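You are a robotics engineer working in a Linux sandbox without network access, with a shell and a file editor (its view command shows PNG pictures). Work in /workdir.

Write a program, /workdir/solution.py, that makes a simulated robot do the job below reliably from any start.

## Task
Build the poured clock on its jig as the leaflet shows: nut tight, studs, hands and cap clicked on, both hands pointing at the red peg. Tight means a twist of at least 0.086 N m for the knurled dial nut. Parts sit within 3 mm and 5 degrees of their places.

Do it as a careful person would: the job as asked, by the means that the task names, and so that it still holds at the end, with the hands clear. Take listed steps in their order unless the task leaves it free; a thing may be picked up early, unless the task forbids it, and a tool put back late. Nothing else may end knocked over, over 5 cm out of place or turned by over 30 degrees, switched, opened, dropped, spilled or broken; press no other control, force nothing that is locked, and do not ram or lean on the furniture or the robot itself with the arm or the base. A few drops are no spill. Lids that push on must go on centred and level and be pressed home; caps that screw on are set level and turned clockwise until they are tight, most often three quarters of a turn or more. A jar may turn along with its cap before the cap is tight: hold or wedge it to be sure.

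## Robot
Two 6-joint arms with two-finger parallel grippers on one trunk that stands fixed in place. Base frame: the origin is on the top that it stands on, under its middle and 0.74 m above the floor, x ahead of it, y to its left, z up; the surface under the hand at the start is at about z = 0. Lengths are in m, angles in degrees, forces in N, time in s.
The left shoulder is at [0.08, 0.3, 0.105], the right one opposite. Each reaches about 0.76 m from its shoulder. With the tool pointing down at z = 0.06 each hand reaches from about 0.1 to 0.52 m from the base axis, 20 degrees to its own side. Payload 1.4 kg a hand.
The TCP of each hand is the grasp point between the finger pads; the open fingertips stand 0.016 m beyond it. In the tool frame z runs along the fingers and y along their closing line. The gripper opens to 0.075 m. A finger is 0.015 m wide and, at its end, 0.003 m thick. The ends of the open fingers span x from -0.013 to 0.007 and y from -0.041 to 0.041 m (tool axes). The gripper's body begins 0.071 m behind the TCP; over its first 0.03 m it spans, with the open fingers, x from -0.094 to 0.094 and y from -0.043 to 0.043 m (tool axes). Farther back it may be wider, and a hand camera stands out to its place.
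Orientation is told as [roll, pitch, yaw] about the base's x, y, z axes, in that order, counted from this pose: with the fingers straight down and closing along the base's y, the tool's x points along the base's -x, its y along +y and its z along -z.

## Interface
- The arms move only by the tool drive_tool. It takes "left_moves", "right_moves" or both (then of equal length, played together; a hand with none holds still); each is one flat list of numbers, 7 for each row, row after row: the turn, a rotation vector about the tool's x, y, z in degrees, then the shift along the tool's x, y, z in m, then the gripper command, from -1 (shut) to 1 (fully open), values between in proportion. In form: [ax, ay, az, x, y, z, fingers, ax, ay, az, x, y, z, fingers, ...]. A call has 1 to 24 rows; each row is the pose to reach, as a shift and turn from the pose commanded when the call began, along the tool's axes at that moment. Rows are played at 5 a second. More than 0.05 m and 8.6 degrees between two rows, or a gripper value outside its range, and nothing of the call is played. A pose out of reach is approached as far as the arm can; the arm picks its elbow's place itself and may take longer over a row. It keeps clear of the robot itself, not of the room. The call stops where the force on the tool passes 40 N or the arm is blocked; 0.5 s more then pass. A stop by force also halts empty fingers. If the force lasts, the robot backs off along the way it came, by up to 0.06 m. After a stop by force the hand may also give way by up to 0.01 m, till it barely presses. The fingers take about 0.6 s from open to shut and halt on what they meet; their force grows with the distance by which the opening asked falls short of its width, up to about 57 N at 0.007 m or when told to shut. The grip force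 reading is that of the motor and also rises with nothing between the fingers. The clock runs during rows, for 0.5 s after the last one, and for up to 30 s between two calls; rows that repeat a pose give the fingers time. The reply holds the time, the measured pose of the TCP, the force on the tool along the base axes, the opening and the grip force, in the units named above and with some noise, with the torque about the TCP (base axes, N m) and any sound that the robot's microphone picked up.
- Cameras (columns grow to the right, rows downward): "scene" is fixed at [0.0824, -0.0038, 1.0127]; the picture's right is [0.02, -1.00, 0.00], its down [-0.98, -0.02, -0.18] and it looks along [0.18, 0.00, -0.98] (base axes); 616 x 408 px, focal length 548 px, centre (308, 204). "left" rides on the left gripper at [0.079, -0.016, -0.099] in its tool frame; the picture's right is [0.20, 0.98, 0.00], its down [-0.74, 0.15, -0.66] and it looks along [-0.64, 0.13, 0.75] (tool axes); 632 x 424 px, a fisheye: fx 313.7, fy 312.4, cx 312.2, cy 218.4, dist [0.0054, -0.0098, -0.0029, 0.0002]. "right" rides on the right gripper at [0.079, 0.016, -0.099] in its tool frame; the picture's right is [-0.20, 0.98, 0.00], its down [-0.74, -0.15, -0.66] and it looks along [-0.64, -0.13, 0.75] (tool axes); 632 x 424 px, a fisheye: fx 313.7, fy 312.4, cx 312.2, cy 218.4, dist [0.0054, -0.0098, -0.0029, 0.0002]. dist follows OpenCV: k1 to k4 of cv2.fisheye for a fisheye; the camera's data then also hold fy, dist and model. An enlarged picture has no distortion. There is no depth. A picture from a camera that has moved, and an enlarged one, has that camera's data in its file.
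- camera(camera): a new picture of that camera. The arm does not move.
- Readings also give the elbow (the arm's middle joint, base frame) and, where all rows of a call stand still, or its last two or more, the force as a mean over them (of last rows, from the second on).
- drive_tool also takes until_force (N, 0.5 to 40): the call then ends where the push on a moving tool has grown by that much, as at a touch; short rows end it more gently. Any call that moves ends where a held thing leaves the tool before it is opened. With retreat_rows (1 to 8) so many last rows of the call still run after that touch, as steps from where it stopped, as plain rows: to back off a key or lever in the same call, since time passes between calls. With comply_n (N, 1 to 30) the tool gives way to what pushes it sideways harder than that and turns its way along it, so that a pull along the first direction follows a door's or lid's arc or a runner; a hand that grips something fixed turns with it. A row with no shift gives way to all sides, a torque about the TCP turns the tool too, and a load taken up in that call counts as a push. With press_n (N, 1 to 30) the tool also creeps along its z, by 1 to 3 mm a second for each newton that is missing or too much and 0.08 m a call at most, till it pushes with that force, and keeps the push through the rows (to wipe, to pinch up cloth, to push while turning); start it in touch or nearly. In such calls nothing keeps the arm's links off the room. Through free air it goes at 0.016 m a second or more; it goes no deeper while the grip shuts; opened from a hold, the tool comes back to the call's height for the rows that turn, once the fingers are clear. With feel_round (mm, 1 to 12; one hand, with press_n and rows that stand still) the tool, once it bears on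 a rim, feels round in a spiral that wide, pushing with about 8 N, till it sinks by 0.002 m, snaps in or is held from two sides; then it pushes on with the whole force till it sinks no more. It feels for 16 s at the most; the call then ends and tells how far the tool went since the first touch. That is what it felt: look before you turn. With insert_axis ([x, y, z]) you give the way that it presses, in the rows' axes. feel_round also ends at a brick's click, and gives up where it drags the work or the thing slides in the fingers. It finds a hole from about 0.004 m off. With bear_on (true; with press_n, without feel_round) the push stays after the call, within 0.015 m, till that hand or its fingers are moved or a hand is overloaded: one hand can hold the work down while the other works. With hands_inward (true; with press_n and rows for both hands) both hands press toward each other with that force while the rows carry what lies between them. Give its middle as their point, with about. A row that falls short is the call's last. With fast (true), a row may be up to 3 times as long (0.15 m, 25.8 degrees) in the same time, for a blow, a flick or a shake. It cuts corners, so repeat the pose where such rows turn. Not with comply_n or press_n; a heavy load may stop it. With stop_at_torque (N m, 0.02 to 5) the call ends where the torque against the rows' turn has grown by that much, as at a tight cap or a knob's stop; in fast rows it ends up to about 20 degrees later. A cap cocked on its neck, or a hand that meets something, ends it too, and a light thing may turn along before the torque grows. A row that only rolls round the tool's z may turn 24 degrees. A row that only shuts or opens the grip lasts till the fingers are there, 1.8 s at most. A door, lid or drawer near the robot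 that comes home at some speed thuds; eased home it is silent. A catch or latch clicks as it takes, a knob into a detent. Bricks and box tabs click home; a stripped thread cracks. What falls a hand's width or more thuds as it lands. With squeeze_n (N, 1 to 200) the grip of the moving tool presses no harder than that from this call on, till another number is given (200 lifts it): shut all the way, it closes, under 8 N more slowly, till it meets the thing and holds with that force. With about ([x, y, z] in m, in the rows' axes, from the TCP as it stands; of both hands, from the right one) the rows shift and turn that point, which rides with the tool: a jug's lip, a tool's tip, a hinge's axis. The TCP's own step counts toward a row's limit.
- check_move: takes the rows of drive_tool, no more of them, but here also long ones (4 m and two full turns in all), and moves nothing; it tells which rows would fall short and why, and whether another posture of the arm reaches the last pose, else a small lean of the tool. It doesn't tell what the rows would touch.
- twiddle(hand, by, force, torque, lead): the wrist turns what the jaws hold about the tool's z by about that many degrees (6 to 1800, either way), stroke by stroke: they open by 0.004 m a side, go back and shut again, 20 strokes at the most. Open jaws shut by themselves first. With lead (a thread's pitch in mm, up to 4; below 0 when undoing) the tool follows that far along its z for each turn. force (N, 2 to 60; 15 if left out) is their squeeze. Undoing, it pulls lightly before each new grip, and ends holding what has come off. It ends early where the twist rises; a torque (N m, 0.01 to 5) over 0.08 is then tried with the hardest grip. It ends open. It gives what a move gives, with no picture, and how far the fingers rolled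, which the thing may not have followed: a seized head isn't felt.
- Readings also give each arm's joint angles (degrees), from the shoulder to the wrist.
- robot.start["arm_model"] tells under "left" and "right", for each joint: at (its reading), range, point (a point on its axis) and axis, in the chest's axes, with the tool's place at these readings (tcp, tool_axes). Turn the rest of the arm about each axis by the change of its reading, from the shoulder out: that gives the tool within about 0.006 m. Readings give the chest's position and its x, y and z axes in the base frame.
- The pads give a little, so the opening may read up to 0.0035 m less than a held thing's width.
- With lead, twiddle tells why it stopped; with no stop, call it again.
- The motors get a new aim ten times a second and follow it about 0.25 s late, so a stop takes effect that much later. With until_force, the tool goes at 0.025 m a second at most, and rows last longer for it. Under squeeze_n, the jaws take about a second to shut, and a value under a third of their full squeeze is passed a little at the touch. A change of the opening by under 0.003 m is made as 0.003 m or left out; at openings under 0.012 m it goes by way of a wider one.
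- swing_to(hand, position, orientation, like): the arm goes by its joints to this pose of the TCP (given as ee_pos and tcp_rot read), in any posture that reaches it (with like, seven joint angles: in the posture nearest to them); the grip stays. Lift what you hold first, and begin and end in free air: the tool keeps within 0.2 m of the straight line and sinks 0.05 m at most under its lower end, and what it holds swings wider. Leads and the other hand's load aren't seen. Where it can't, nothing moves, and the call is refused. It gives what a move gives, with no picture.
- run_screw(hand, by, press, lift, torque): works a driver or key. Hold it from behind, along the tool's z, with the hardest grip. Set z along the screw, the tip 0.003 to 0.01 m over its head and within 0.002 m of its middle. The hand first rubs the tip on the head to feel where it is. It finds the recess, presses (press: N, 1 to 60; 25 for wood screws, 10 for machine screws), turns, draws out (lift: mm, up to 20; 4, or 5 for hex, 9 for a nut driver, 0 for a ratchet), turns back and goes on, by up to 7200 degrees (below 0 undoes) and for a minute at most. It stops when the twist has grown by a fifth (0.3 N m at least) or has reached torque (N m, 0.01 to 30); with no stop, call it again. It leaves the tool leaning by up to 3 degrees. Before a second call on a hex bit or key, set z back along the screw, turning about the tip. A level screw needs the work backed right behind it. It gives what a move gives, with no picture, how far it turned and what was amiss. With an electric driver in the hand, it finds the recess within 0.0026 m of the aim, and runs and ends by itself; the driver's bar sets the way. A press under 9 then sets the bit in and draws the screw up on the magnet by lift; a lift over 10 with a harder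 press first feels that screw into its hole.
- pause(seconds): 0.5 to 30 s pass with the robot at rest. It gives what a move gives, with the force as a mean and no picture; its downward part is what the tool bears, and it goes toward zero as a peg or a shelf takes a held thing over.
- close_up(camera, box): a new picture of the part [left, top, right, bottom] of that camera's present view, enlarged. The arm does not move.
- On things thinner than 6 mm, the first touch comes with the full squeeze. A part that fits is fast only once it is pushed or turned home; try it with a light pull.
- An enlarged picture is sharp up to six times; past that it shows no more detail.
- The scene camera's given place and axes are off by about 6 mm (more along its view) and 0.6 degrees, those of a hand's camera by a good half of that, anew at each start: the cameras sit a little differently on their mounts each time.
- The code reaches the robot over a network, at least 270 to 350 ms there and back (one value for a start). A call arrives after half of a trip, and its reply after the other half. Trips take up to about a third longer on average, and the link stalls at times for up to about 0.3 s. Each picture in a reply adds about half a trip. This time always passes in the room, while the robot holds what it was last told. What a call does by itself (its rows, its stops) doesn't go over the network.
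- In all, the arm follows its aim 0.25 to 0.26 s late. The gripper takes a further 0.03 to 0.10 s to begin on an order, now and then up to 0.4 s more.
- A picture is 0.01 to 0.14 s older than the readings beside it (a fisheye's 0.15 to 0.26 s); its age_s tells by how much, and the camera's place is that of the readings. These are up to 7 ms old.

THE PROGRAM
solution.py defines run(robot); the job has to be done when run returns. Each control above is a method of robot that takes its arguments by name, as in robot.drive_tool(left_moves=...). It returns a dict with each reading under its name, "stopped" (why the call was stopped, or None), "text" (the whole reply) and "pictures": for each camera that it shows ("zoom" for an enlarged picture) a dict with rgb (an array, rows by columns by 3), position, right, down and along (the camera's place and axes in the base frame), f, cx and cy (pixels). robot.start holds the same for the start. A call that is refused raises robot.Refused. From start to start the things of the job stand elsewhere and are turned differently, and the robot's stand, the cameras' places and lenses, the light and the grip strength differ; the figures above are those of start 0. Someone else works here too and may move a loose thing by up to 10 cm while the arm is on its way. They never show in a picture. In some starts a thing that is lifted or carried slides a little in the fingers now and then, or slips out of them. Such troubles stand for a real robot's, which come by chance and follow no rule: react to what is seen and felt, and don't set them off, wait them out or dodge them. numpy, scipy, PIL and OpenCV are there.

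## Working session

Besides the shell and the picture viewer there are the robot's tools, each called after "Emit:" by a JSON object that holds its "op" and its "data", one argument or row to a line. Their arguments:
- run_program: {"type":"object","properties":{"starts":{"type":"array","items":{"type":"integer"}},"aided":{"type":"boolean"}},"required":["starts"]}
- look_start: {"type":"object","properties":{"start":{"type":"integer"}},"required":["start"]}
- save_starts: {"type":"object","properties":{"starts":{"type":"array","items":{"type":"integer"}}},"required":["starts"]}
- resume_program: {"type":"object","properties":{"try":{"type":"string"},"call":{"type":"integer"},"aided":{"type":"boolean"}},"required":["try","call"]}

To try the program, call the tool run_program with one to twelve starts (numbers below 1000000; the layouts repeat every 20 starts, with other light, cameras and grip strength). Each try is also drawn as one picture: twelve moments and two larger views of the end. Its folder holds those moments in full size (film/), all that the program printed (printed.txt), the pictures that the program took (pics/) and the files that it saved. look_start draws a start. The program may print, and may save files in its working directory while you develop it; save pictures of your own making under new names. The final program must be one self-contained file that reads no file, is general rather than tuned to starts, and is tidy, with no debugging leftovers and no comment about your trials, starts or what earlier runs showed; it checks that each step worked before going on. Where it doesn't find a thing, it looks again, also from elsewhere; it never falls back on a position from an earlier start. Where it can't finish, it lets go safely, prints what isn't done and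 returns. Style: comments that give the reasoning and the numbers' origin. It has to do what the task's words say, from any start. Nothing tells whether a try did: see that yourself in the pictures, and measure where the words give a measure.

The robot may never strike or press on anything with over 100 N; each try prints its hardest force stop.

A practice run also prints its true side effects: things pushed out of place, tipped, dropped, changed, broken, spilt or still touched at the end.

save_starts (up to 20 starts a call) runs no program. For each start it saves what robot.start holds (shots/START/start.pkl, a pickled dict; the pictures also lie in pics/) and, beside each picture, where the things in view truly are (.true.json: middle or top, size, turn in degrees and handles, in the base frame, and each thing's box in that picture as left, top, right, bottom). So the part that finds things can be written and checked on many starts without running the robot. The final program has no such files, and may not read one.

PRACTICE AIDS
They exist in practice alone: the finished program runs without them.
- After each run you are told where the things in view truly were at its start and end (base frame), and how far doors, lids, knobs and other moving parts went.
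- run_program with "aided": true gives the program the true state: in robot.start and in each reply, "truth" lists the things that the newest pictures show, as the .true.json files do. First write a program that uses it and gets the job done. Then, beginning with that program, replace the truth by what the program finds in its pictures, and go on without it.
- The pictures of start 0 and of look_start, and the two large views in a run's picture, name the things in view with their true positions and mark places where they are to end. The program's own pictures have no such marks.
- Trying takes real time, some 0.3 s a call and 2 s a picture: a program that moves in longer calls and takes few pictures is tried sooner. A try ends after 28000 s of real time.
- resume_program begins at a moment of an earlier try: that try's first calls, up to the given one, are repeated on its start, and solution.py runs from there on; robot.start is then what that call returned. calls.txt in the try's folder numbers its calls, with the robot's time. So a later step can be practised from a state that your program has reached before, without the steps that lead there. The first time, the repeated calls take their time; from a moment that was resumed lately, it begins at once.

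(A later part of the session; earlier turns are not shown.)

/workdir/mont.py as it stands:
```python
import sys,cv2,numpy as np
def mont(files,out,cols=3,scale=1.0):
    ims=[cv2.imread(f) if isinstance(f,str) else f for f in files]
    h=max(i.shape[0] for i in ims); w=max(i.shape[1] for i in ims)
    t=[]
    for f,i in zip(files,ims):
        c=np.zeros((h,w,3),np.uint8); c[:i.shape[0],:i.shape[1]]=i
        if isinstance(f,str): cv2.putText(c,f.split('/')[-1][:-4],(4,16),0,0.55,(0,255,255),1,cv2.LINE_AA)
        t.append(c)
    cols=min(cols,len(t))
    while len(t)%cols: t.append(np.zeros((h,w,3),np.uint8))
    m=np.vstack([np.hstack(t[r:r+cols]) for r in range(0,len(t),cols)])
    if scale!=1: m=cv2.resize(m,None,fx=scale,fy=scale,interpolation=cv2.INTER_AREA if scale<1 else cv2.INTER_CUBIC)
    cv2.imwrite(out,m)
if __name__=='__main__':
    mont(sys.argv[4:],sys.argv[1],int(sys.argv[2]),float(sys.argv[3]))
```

View /workdir/v/a.png

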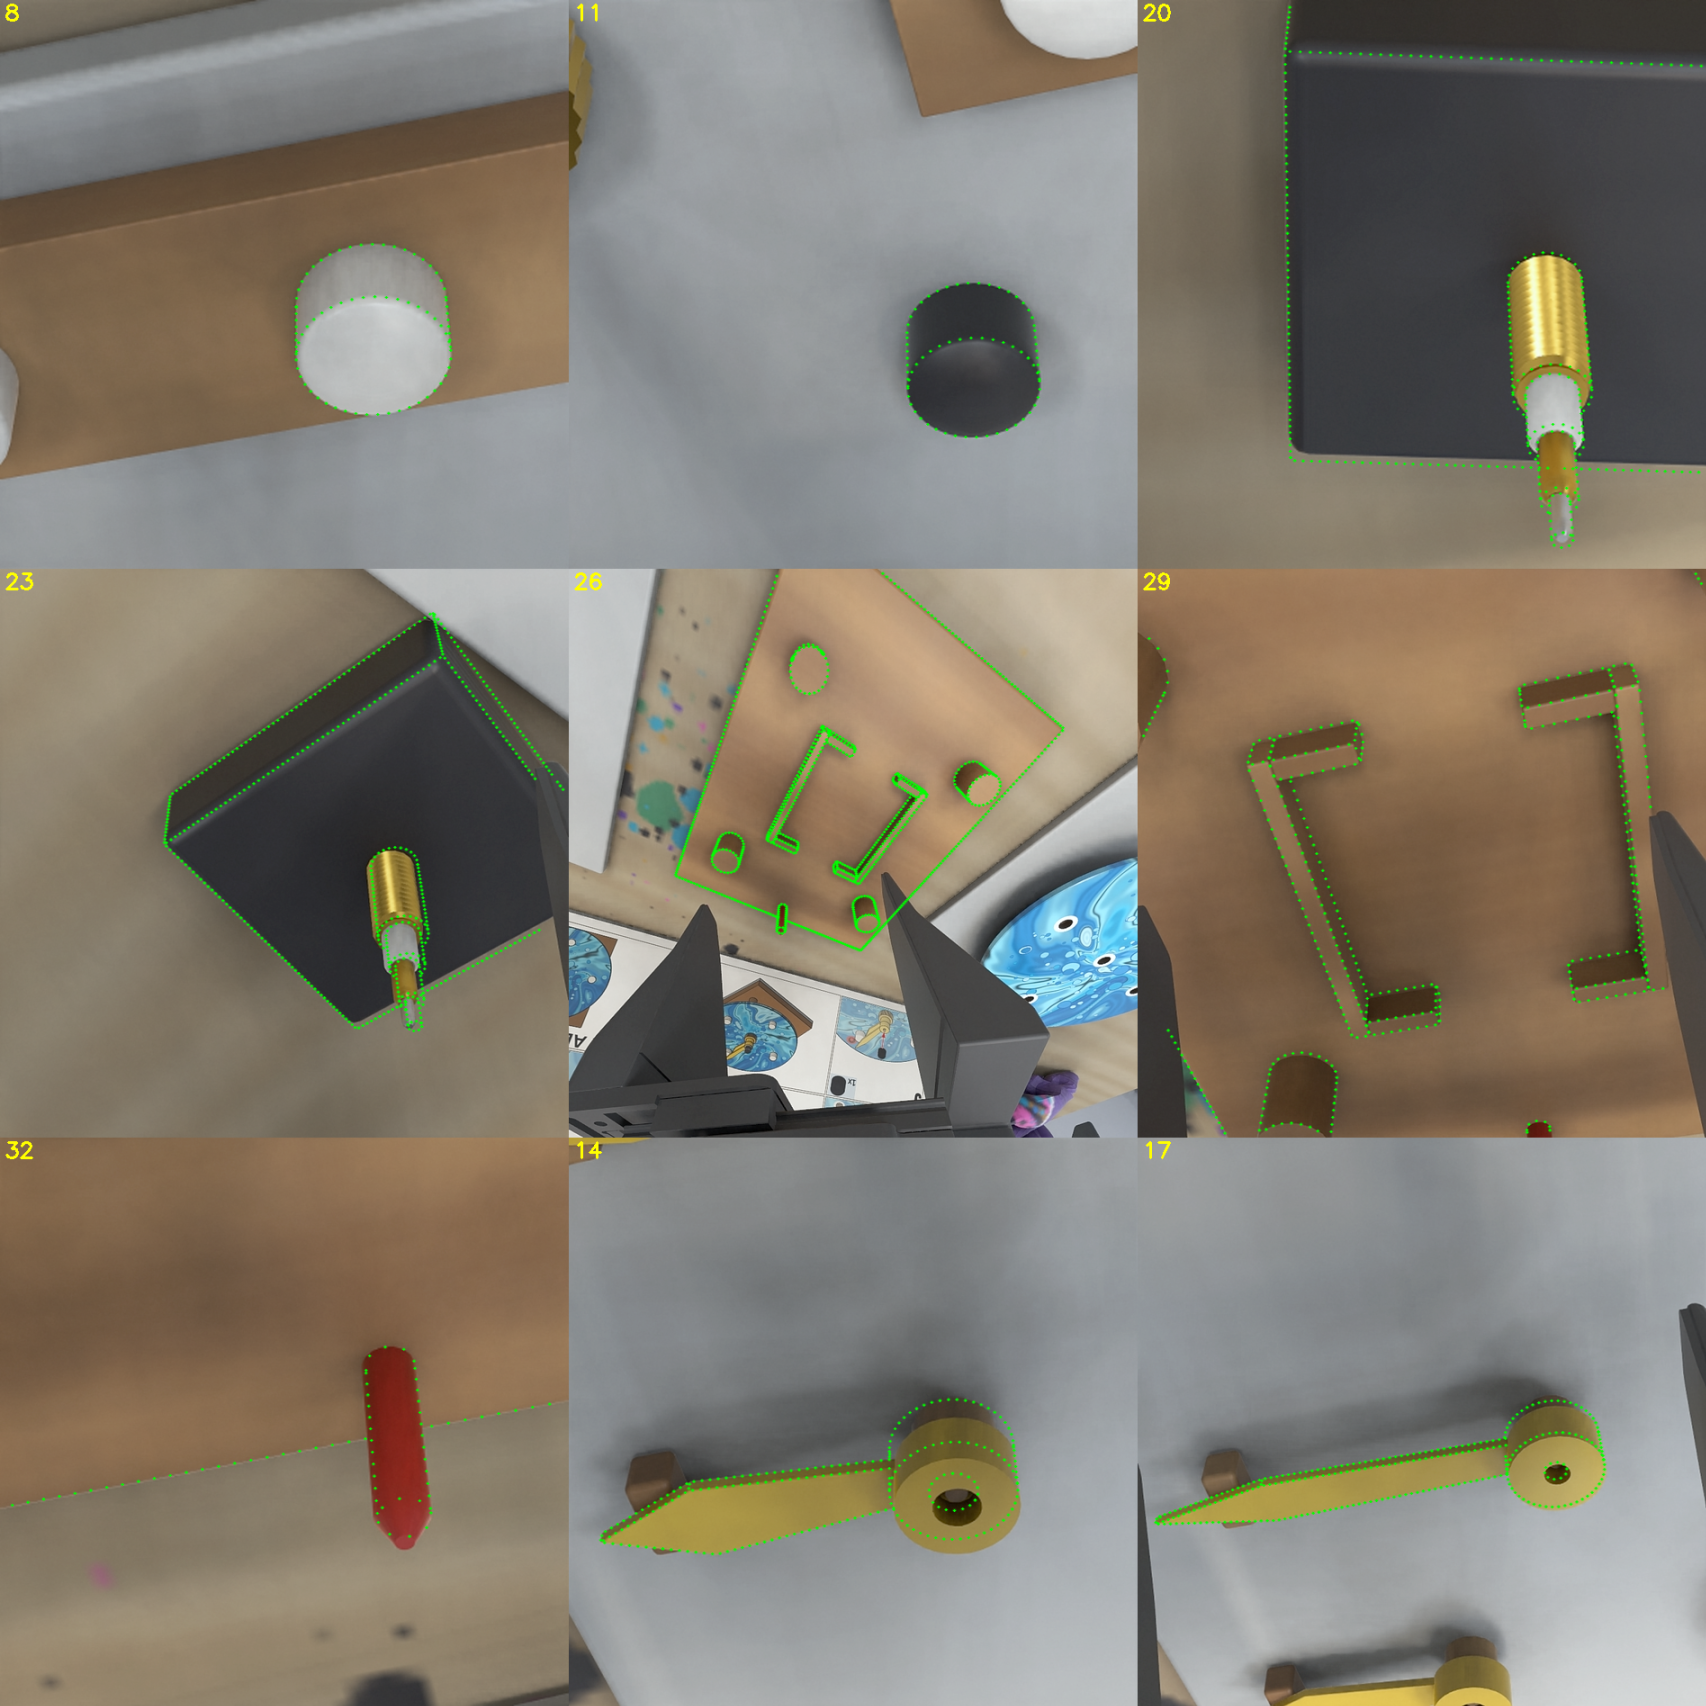

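```bash
cd /workdir && ls && wc -l src/* dev.py lib.py && cat build.sh
```

```text
__pycache__
an1.py
ba.pkl
ba.py
ba2.pkl
ba2.py
ba3.py
build.sh
dev.py
e3.py
err6.pkl
lib.py
mont.py
pics
runs
shots
solution.py
src
start0
t1.py
t2.py
tr.py
v
x0.py
  217 src/a_core.py
  154 src/b_calib.py
  147 src/c_arm.py
  189 src/d_fit.py
    1 src/e_parts.py
   28 dev.py
   23 lib.py
  759 total
#!/bin/bash
# build.sh [extra.py]: dev build; build.sh final: final build
cd /workdir
if [ "$1" = final ]; then python3 mkfinal.py; else cat src/*.py dev.py $1 > solution.py; fi
python3 -m py_compile solution.py
```

```bash
cd /workdir && cat src/a_core.py src/b_calib.py
```

```text
import itertools

import cv2
import numpy as np
from scipy.optimize import least_squares
from scipy.spatial.transform import Rotation

MM = 0.001
UP = np.array([0.0, 0.0, 1.0])
HANDS = ("right", "left")


class Trouble(Exception):
    """A step that cannot be finished."""


def note(*words):
    """Dev log (replaced in development)."""


# ---------------------------------------------------------------- geometry

def unit(v):
    v = np.asarray(v, float)
    return v / np.maximum(np.linalg.norm(v, axis=-1, keepdims=True), 1e-12)


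def length(v):
    return float(np.linalg.norm(v))


def turn(vector):
    """Rotation matrix of a rotation vector in degrees."""
    return Rotation.from_rotvec(vector, degrees=True).as_matrix()


def turn_of(matrix):
    return Rotation.from_matrix(matrix).as_rotvec(degrees=True)


def wrap(angle, period=360.0):
    return (angle + period / 2) % period - period / 2


def heading(angle):
    return np.array([np.cos(np.radians(angle)), np.sin(np.radians(angle)), 0.0])


def bearing(v):
    return float(np.degrees(np.arctan2(v[1], v[0])))


def flat(v, z=0.0):
    return np.array([v[0], v[1], z])


def skew(v):
    return np.cross(np.eye(3), np.asarray(v)[..., None, :])


class Pose:
    """A frame: place p and axes R (columns)."""

    def __init__(self, p=(0, 0, 0), R=None):
        self.p = np.array(p, float)
        self.R = np.eye(3) if R is None else np.array(R, float)

    def __matmul__(self, other):
        if isinstance(other, Pose):
            return Pose(self.p + self.R @ other.p, self.R @ other.R)
        return np.asarray(other, float) @ self.R.T + self.p

    def inv(self):
        return Pose(-self.R.T @ self.p, self.R.T)

    def moved(self, shift):
        return Pose(self.p + shift, self.R)

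    def toward(self, other, part):
        return Pose(self.p + part * (other.p - self.p), turn(part * turn_of(other.R @ self.R.T)) @ self.R)


def about(point, vector):
    """The turn by a rotation vector round a point."""
    R = turn(vector)
    return Pose(point - R @ point, R)


FINGERS_DOWN = np.diag([-1.0, 1.0, -1.0])


def tool_axes(yaw, lean=0.0, roll=0.0):
    """Tool axes with the camera looking along yaw; lean swings the fingertips that way, roll to its left."""
    return turn([0, 0, yaw]) @ turn([0, -lean, 0]) @ turn([roll, 0, 0]) @ FINGERS_DOWN


# ---------------------------------------------------------------- pictures

class Picture:
    """A picture with its lens and the pose of its camera (columns: right, down, along)."""

    def __init__(self, data):
        self.rgb = data["rgb"]
        axes = np.column_stack([data["right"], data["down"], data["along"]])
        self.given = Pose(data["position"], Rotation.from_matrix(axes).as_matrix())
        self.pose = self.given
        self.focal = np.array([data["f"], data.get("fy", data["f"])])
        self.centre = np.array([data["cx"], data["cy"]])
        self.dist = np.array(data["dist"]) if data.get("model") == "fisheye" else None
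        self.size = np.array(self.rgb.shape[1::-1])

    def _stretch(self, angle):
        return 1 + sum(k * angle ** (2 * i + 2) for i, k in enumerate(self.dist))

    def pixels_of(self, v):
        """Pixels of directions in the camera's axes."""
        if self.dist is None:
            return self.centre + self.focal * v[..., :2] / np.maximum(v[..., 2:], 1e-4)
        off_axis = np.linalg.norm(v[..., :2], axis=-1, keepdims=True)
        angle = np.minimum(np.arctan2(off_axis, v[..., 2:]), 1.5)
        return self.centre + self.focal * angle * self._stretch(angle) * unit(v[..., :2])

    def project(self, points):
        return self.pixels_of(self.pose.inv() @ points)

    def rays(self, pixels):
        """Unit directions, in the camera's axes, of pixels."""
        v = (np.asarray(pixels, float) - self.centre) / self.focal
        if self.dist is None:
            return unit(np.concatenate([v, np.ones_like(v[..., :1])], -1))
        angle = bent = np.linalg.norm(v, axis=-1, keepdims=True)
        for _ in range(6):
            angle = bent / self._stretch(angle)
        return np.concatenate([np.sin(angle) * unit(v), np.cos(angle)], -1)

    def on_level(self, pixels, z):
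        """Where the pixels' rays meet the level z."""
        d = self.rays(pixels) @ self.pose.R.T
        return self.pose.p + d * (z - self.pose.p[2]) / np.minimum(d[..., 2:], -1e-3)

    def inside(self, pixels, margin=0):
        return np.all((pixels >= margin) & (pixels <= self.size - 1 - margin), axis=-1)


def sample(image, pixels):
    """Bilinear values of an image at an (n, m, 2) array of pixels."""
    return cv2.remap(image, np.asarray(pixels, np.float32), None, cv2.INTER_LINEAR, borderMode=cv2.BORDER_REPLICATE)


# ---------------------------------------------------------------- arm model

JOINTS = [0, 1, 3, 4, 5, 6]  # the third of the seven readings is no joint on these arms

# Layout of an arm's error vector, and how large each kind is expected to be.
OFFSET, SAG, BASE_TURN, BASE_SHIFT, MOUNT_TURN, MOUNT_SHIFT = (
    slice(0, 6), slice(6, 12), slice(12, 15), slice(15, 18), slice(18, 21), slice(21, 24))
ERROR_SPREAD = np.r_[[2.5] * 6, 0.001, 0.05, 0.1, 0.2, 0.2, 0.2, 1.0, 1.0, 0.01, [15 * MM] * 3, [0.3] * 3, [5 * MM] * 3]
ERROR_MEAN = np.r_[[0.0] * 6, 0.0, 0.04, 0.08, 0.4, 0.5, 0.4, [0.0] * 12]


class ArmModel:
    """Kinematics of one arm, and the errors between its motors' readings and its true pose."""

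    def __init__(self, spec, chest):
        self.axis = unit(np.array(spec["axis"])[JOINTS]) @ chest.R.T
        self.point = chest @ np.array(spec["point"])[JOINTS]
        self.home = np.array(spec["at"])[JOINTS]
        self.low, self.high = np.array(spec["range"])[JOINTS].T
        self.tool = chest @ Pose(spec["tcp"], Rotation.from_matrix(np.transpose(spec["tool_axes"])).as_matrix())
        self.errors = ERROR_MEAN.copy()

    def chain(self, q):
        """Axes, axis points and tool pose at the readings q."""
        turns = turn(self.axis * (q - self.home)[:, None])
        moved, axes, points = Pose(), [], []
        for axis, point, R in zip(self.axis, self.point, turns):
            axes.append(moved.R @ axis)
            points.append(moved @ point)
            moved = moved @ Pose(point - R @ point, R)
        return np.array(axes), np.array(points), moved @ self.tool

    def correction(self, q, errors=None):
        """The small motion that takes the tool from where it is read to where it is."""
        errors = self.errors if errors is None else errors
        axes, points, tool = self.chain(q)
        # Rough link masses (kg); only the shape of the load matters, as the sag per N m is fitted.
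        masses = [(1, 1.3, points[1:3].mean(0)), (2, 0.9, points[2:4].mean(0)), (3, 0.4, points[3:5].mean(0)),
                  (5, 1.0, tool @ [-0.043, 0, -0.11])]
        load = np.zeros(6)
        for last, mass, middle in masses:
            load[:last + 1] += np.sum(np.cross(middle - points, -9.8 * mass * UP) * axes, 1)[:last + 1]
        total = about(points[0], errors[BASE_TURN]).moved(errors[BASE_SHIFT])
        for point, R in zip(points, turn(axes * (errors[OFFSET] + errors[SAG] * load)[:, None])):
            total = total @ Pose(point - R @ point, R)
        return total

    def camera(self, q, given, errors=None):
        """True pose of the hand camera from its given one."""
        errors = self.errors if errors is None else errors
        return self.correction(q, errors) @ given @ Pose(errors[MOUNT_SHIFT], turn(errors[MOUNT_TURN]))

    def solve(self, pose, q):
        """Readings that put the read tool at pose (Newton's method from q, limits ignored), or None."""
        q = np.array(q, float)
        for _ in range(40):
            axes, points, tool = self.chain(q)
            miss = np.r_[pose.p - tool.p, 0.2 * np.radians(turn_of(pose.R @ tool.R.T))]
            if length(miss) < 0.05 * MM:
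                return q
            jacobian = np.c_[np.cross(axes, tool.p - points), 0.2 * axes].T
            step = np.degrees(np.linalg.solve(jacobian.T @ jacobian + 1e-6 * np.eye(6), jacobian.T @ miss))
            q += step / max(1.0, np.abs(step).max() / 20)
        return None

    def slack(self, q):
        """Degrees left to the nearest joint limit."""
        return -np.inf if q is None else float(np.minimum(q - self.low, self.high - q).min())


# ---------------------------------------------------------------- self-calibration

def hand_mask(pictures):
    """Pixels of a hand camera that show the room: the gripper and the lens's rim are dark in most pictures."""
    grey = np.percentile([cv2.cvtColor(p.rgb, cv2.COLOR_RGB2GRAY) for p in pictures], 75, axis=0)
    return cv2.erode((grey > 0.6 * np.median(grey[:150])).astype(np.uint8), np.ones((13, 13), np.uint8))


def landmarks(picture, mask):
    """SIFT points as (pixels, descriptors): of the plain picture, and of the table seen as from straight above."""
    sift = cv2.SIFT_create(900, contrastThreshold=0.02, enable_precise_upscale=True)
    grey = cv2.cvtColor(picture.rgb, cv2.COLOR_RGB2GRAY)
    step, half = 0.8 * MM, 420
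    def table(pixels):
        offset = (pixels - half) * [step, -step]
        return flat(picture.pose.p, 0.01) + np.concatenate([offset, 0 * offset[..., :1]], -1)
    grid = np.stack(np.meshgrid(np.arange(2 * half), np.arange(2 * half)), -1)
    source = picture.project(table(grid)).astype(np.float32)
    seen = cv2.remap(mask, source, None, cv2.INTER_NEAREST) * (np.linalg.norm(grid - half, axis=-1) < half)
    plan = cv2.remap(grey, source, None, cv2.INTER_CUBIC)
    found = []
    for image, valid, back in ((grey, mask, lambda uv: uv),
                               (plan, cv2.erode(seen.astype(np.uint8), np.ones((9, 9), np.uint8)),
                                lambda uv: picture.project(table(uv)))):
        points, descriptors = sift.detectAndCompute(image, valid)
        if len(points) < 2:
            found.append((np.zeros((0, 3)), np.zeros((0, 128), np.float32)))
        else:
            found.append((picture.rays(back(np.array([p.pt for p in points]))), descriptors))
    return found


def tracks_between(pictures):
    """Points seen in three or more pictures, as arrays of (track, picture, ray)."""
    masks = {hand: hand_mask([p for p in pictures if p.hand == hand]) for hand in {p.hand for p in pictures}}
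    marks = [landmarks(p, masks[p.hand]) for p in pictures]
    parent = {}
    def root(key):
        while parent.setdefault(key, key) != key:
            key = parent[key]
        return key
    matcher = cv2.BFMatcher()
    for i, j in itertools.combinations(range(len(pictures)), 2):
        pairs = []
        for kind in (0, 1):
            if min(len(marks[i][kind][0]), len(marks[j][kind][0])) > 1:
                pairs += [(kind, m.queryIdx, m.trainIdx)
                          for m, other in matcher.knnMatch(marks[i][kind][1], marks[j][kind][1], k=2)
                          if m.distance < 0.7 * other.distance]
        if len(pairs) < 15:
            continue
        a = np.array([marks[i][kind][0][m] for kind, m, _ in pairs])
        b = np.array([marks[j][kind][0][n] for kind, _, n in pairs])
        _, agree = cv2.findEssentialMat(a[:, :2] / a[:, 2:], b[:, :2] / b[:, 2:], np.eye(3), cv2.RANSAC, 0.999, 0.003)
        if agree is not None and agree.sum() >= 12:
            for kind, m, n in itertools.compress(pairs, agree.ravel()):
                parent[root((i, kind, m))] = root((j, kind, n))
    groups = {}
    for key in list(parent):
        groups.setdefault(root(key), []).append(key)
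    groups = [g for g in groups.values() if len(g) >= 3 and len({key[0] for key in g}) == len(g)]
    seen = [(track, i, marks[i][kind][0][m]) for track, group in enumerate(groups) for i, kind, m in group]
    return [np.array(column) for column in zip(*seen)]


def adjust_bundle(pictures, models, tracks):
    """Fit both arms' errors so that the pictures agree on the points they share, with the table at z = 0.

    Each picture may also lie a little off the model, as the joints have play.
    Returns the median miss in pixels.
    """
    track, shot, ray = tracks
    count, n, k = track.max() + 1, len(pictures), len(ERROR_MEAN)
    spread = np.r_[np.tile(ERROR_SPREAD, 2), np.tile([0.07, 0.07, 0.15, 0.5 * MM, 0.5 * MM, 0.3 * MM], n)]
    mean = np.r_[np.tile(ERROR_MEAN, 2), np.zeros(6 * n)]
    state = np.zeros(len(spread))  # in units of the spread

    def cameras():
        """Poses, and their derivatives (turn in radians, shift) by the state."""
        values, poses, slope = mean + state * spread, [], np.zeros((n, 6, len(state)))
        for i, picture in enumerate(pictures):
            first, own = k * HANDS.index(picture.hand), slice(2 * k + 6 * i, 2 * k + 6 * i + 6)
            errors, model = values[first:first + k], models[picture.hand]
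            pose = model.camera(picture.q, picture.given, errors)
            if i not in slopes:
                nudged = [model.camera(picture.q, picture.given, errors + d) for d in np.diag(0.01 * ERROR_SPREAD)]
                slopes[i] = 100 * np.array([np.r_[np.radians(turn_of(c.R @ pose.R.T)), c.p - pose.p] for c in nudged]).T
            slope[i, :, first:first + k] = slopes[i]
            slope[i, :, own] = np.diag(np.r_[np.radians(spread[own][:3]), spread[own][3:]])
            poses.append(Pose(pose.p + values[own][3:], turn(values[own][:3]) @ pose.R))
        return np.array([c.R for c in poses]), np.array([c.p for c in poses]), slope

    def home_miss(state):
        """The readings are good to some millimetres at the start pose; that ties the fit to the base frame."""
        errors = (mean + state * spread)[:2 * k].reshape(2, k)
        return np.ravel([models[hand].correction(models[hand].home, own) @ models[hand].tool.p - models[hand].tool.p
                         for hand, own in zip(HANDS, errors)]) / (4 * MM)

    def by_track(values):
        total = np.zeros((count,) + values.shape[1:])
        np.add.at(total, track, values)
        return total

    slopes, points = {}, None
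    home_slope = np.array([home_miss(d) - home_miss(state) for d in 0.01 * np.eye(len(state))]).T / 0.01
    # The limit beyond which a miss (radians) counts as a false match shrinks as the fit settles.
    for lap, limit in enumerate([0.05] * 3 + [0.015] * 3 + [0.005] * 3 + [0.002] * 7):
        R, p, slope = cameras()
        sight = np.einsum("nij,nj->ni", R[shot], ray)
        if lap < 4:
            across = np.eye(3) - sight[:, :, None] * sight[:, None, :]
            points = np.linalg.solve(by_track(across) + 1e-4 * np.eye(3),
                                     by_track(across @ p[shot][..., None]) + [[0.35e-4], [0], [0]])[..., 0]
        toward = points[track] - p[shot]
        far = np.maximum(np.linalg.norm(toward, axis=1), 0.05)
        miss = unit(toward) - sight
        size = np.linalg.norm(miss, axis=1)
        weight = 1 / np.sqrt(1 + (size / limit) ** 2) / max(0.002, limit / 3)
        by_point = (np.eye(3) - toward[:, :, None] * toward[:, None, :] / far[:, None, None] ** 2)
        by_point *= (weight / far)[:, None, None]
        by_camera = np.concatenate([skew(sight) * weight[:, None, None], -by_point], 2)
        miss = (miss * weight[:, None])[..., None]
        point_normal = by_track(by_point.transpose(0, 2, 1) @ by_point) + 4 * np.eye(3)
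        point_pull = by_track(by_point.transpose(0, 2, 1) @ miss)
        if lap >= 7:
            # The paint spots are the largest cluster of points near the table's level: hold them to z = 0.
            level = points[:, 2]
            low = level[np.abs(level) < 0.015] if lap < 12 else np.zeros(1)
            top = low[np.argmax((np.abs(low[:, None] - low) < 2 * MM).sum(1))]
            on_table = (np.abs(level - top) < (3 if lap < 12 else 1.5) * MM) / (1 * MM) ** 2
            point_normal[:, 2, 2] += on_table
            point_pull[:, 2, 0] += on_table * level
        # Schur complement: the points are eliminated, leaving a small system in the state.
        camera_normal, camera_pull, mixed = np.zeros((n, 6, n, 6)), np.zeros((n, 6, 1)), np.zeros((count, n, 6, 3))
        np.add.at(camera_normal, (shot, slice(None), shot), by_camera.transpose(0, 2, 1) @ by_camera)
        np.add.at(camera_pull, shot, by_camera.transpose(0, 2, 1) @ miss)
        mixed[track, shot] = by_camera.transpose(0, 2, 1) @ by_point
        mixed, inverse = mixed.reshape(count, 6 * n, 3), np.linalg.inv(point_normal)
        normal = camera_normal.reshape(6 * n, -1) - np.tensordot(mixed @ inverse, mixed, ([0, 2], [0, 2]))
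        pull = camera_pull.ravel() - (mixed @ inverse @ point_pull).sum(0).ravel()
        slope = slope.reshape(6 * n, -1)
        step = -np.linalg.solve(slope.T @ normal @ slope + home_slope.T @ home_slope + np.eye(len(state)),
                                slope.T @ pull + home_slope.T @ home_miss(state) + state)
        state = state + step
        points = points - (inverse @ (point_pull + mixed.transpose(0, 2, 1) @ (slope @ step)[:, None]))[..., 0]
    for i, hand in enumerate(HANDS):
        models[hand].errors = (mean + state * spread)[i * k:(i + 1) * k]
    for picture, axes, place in zip(pictures, *cameras()[:2]):
        picture.pose = Pose(place, axes)
    note("bundle", count, len(track), "table", int((on_table > 0).sum()), "play rms", state[2 * k:].reshape(-1, 6).std(0),
         "\n per pic", np.bincount(shot[size < 0.003], minlength=n), "\n z", np.histogram(points[points[:, 0] < 0.44, 2] / MM, np.arange(-3.5, 40))[0])
    return float(np.median(size) * pictures[0].focal[0])
```

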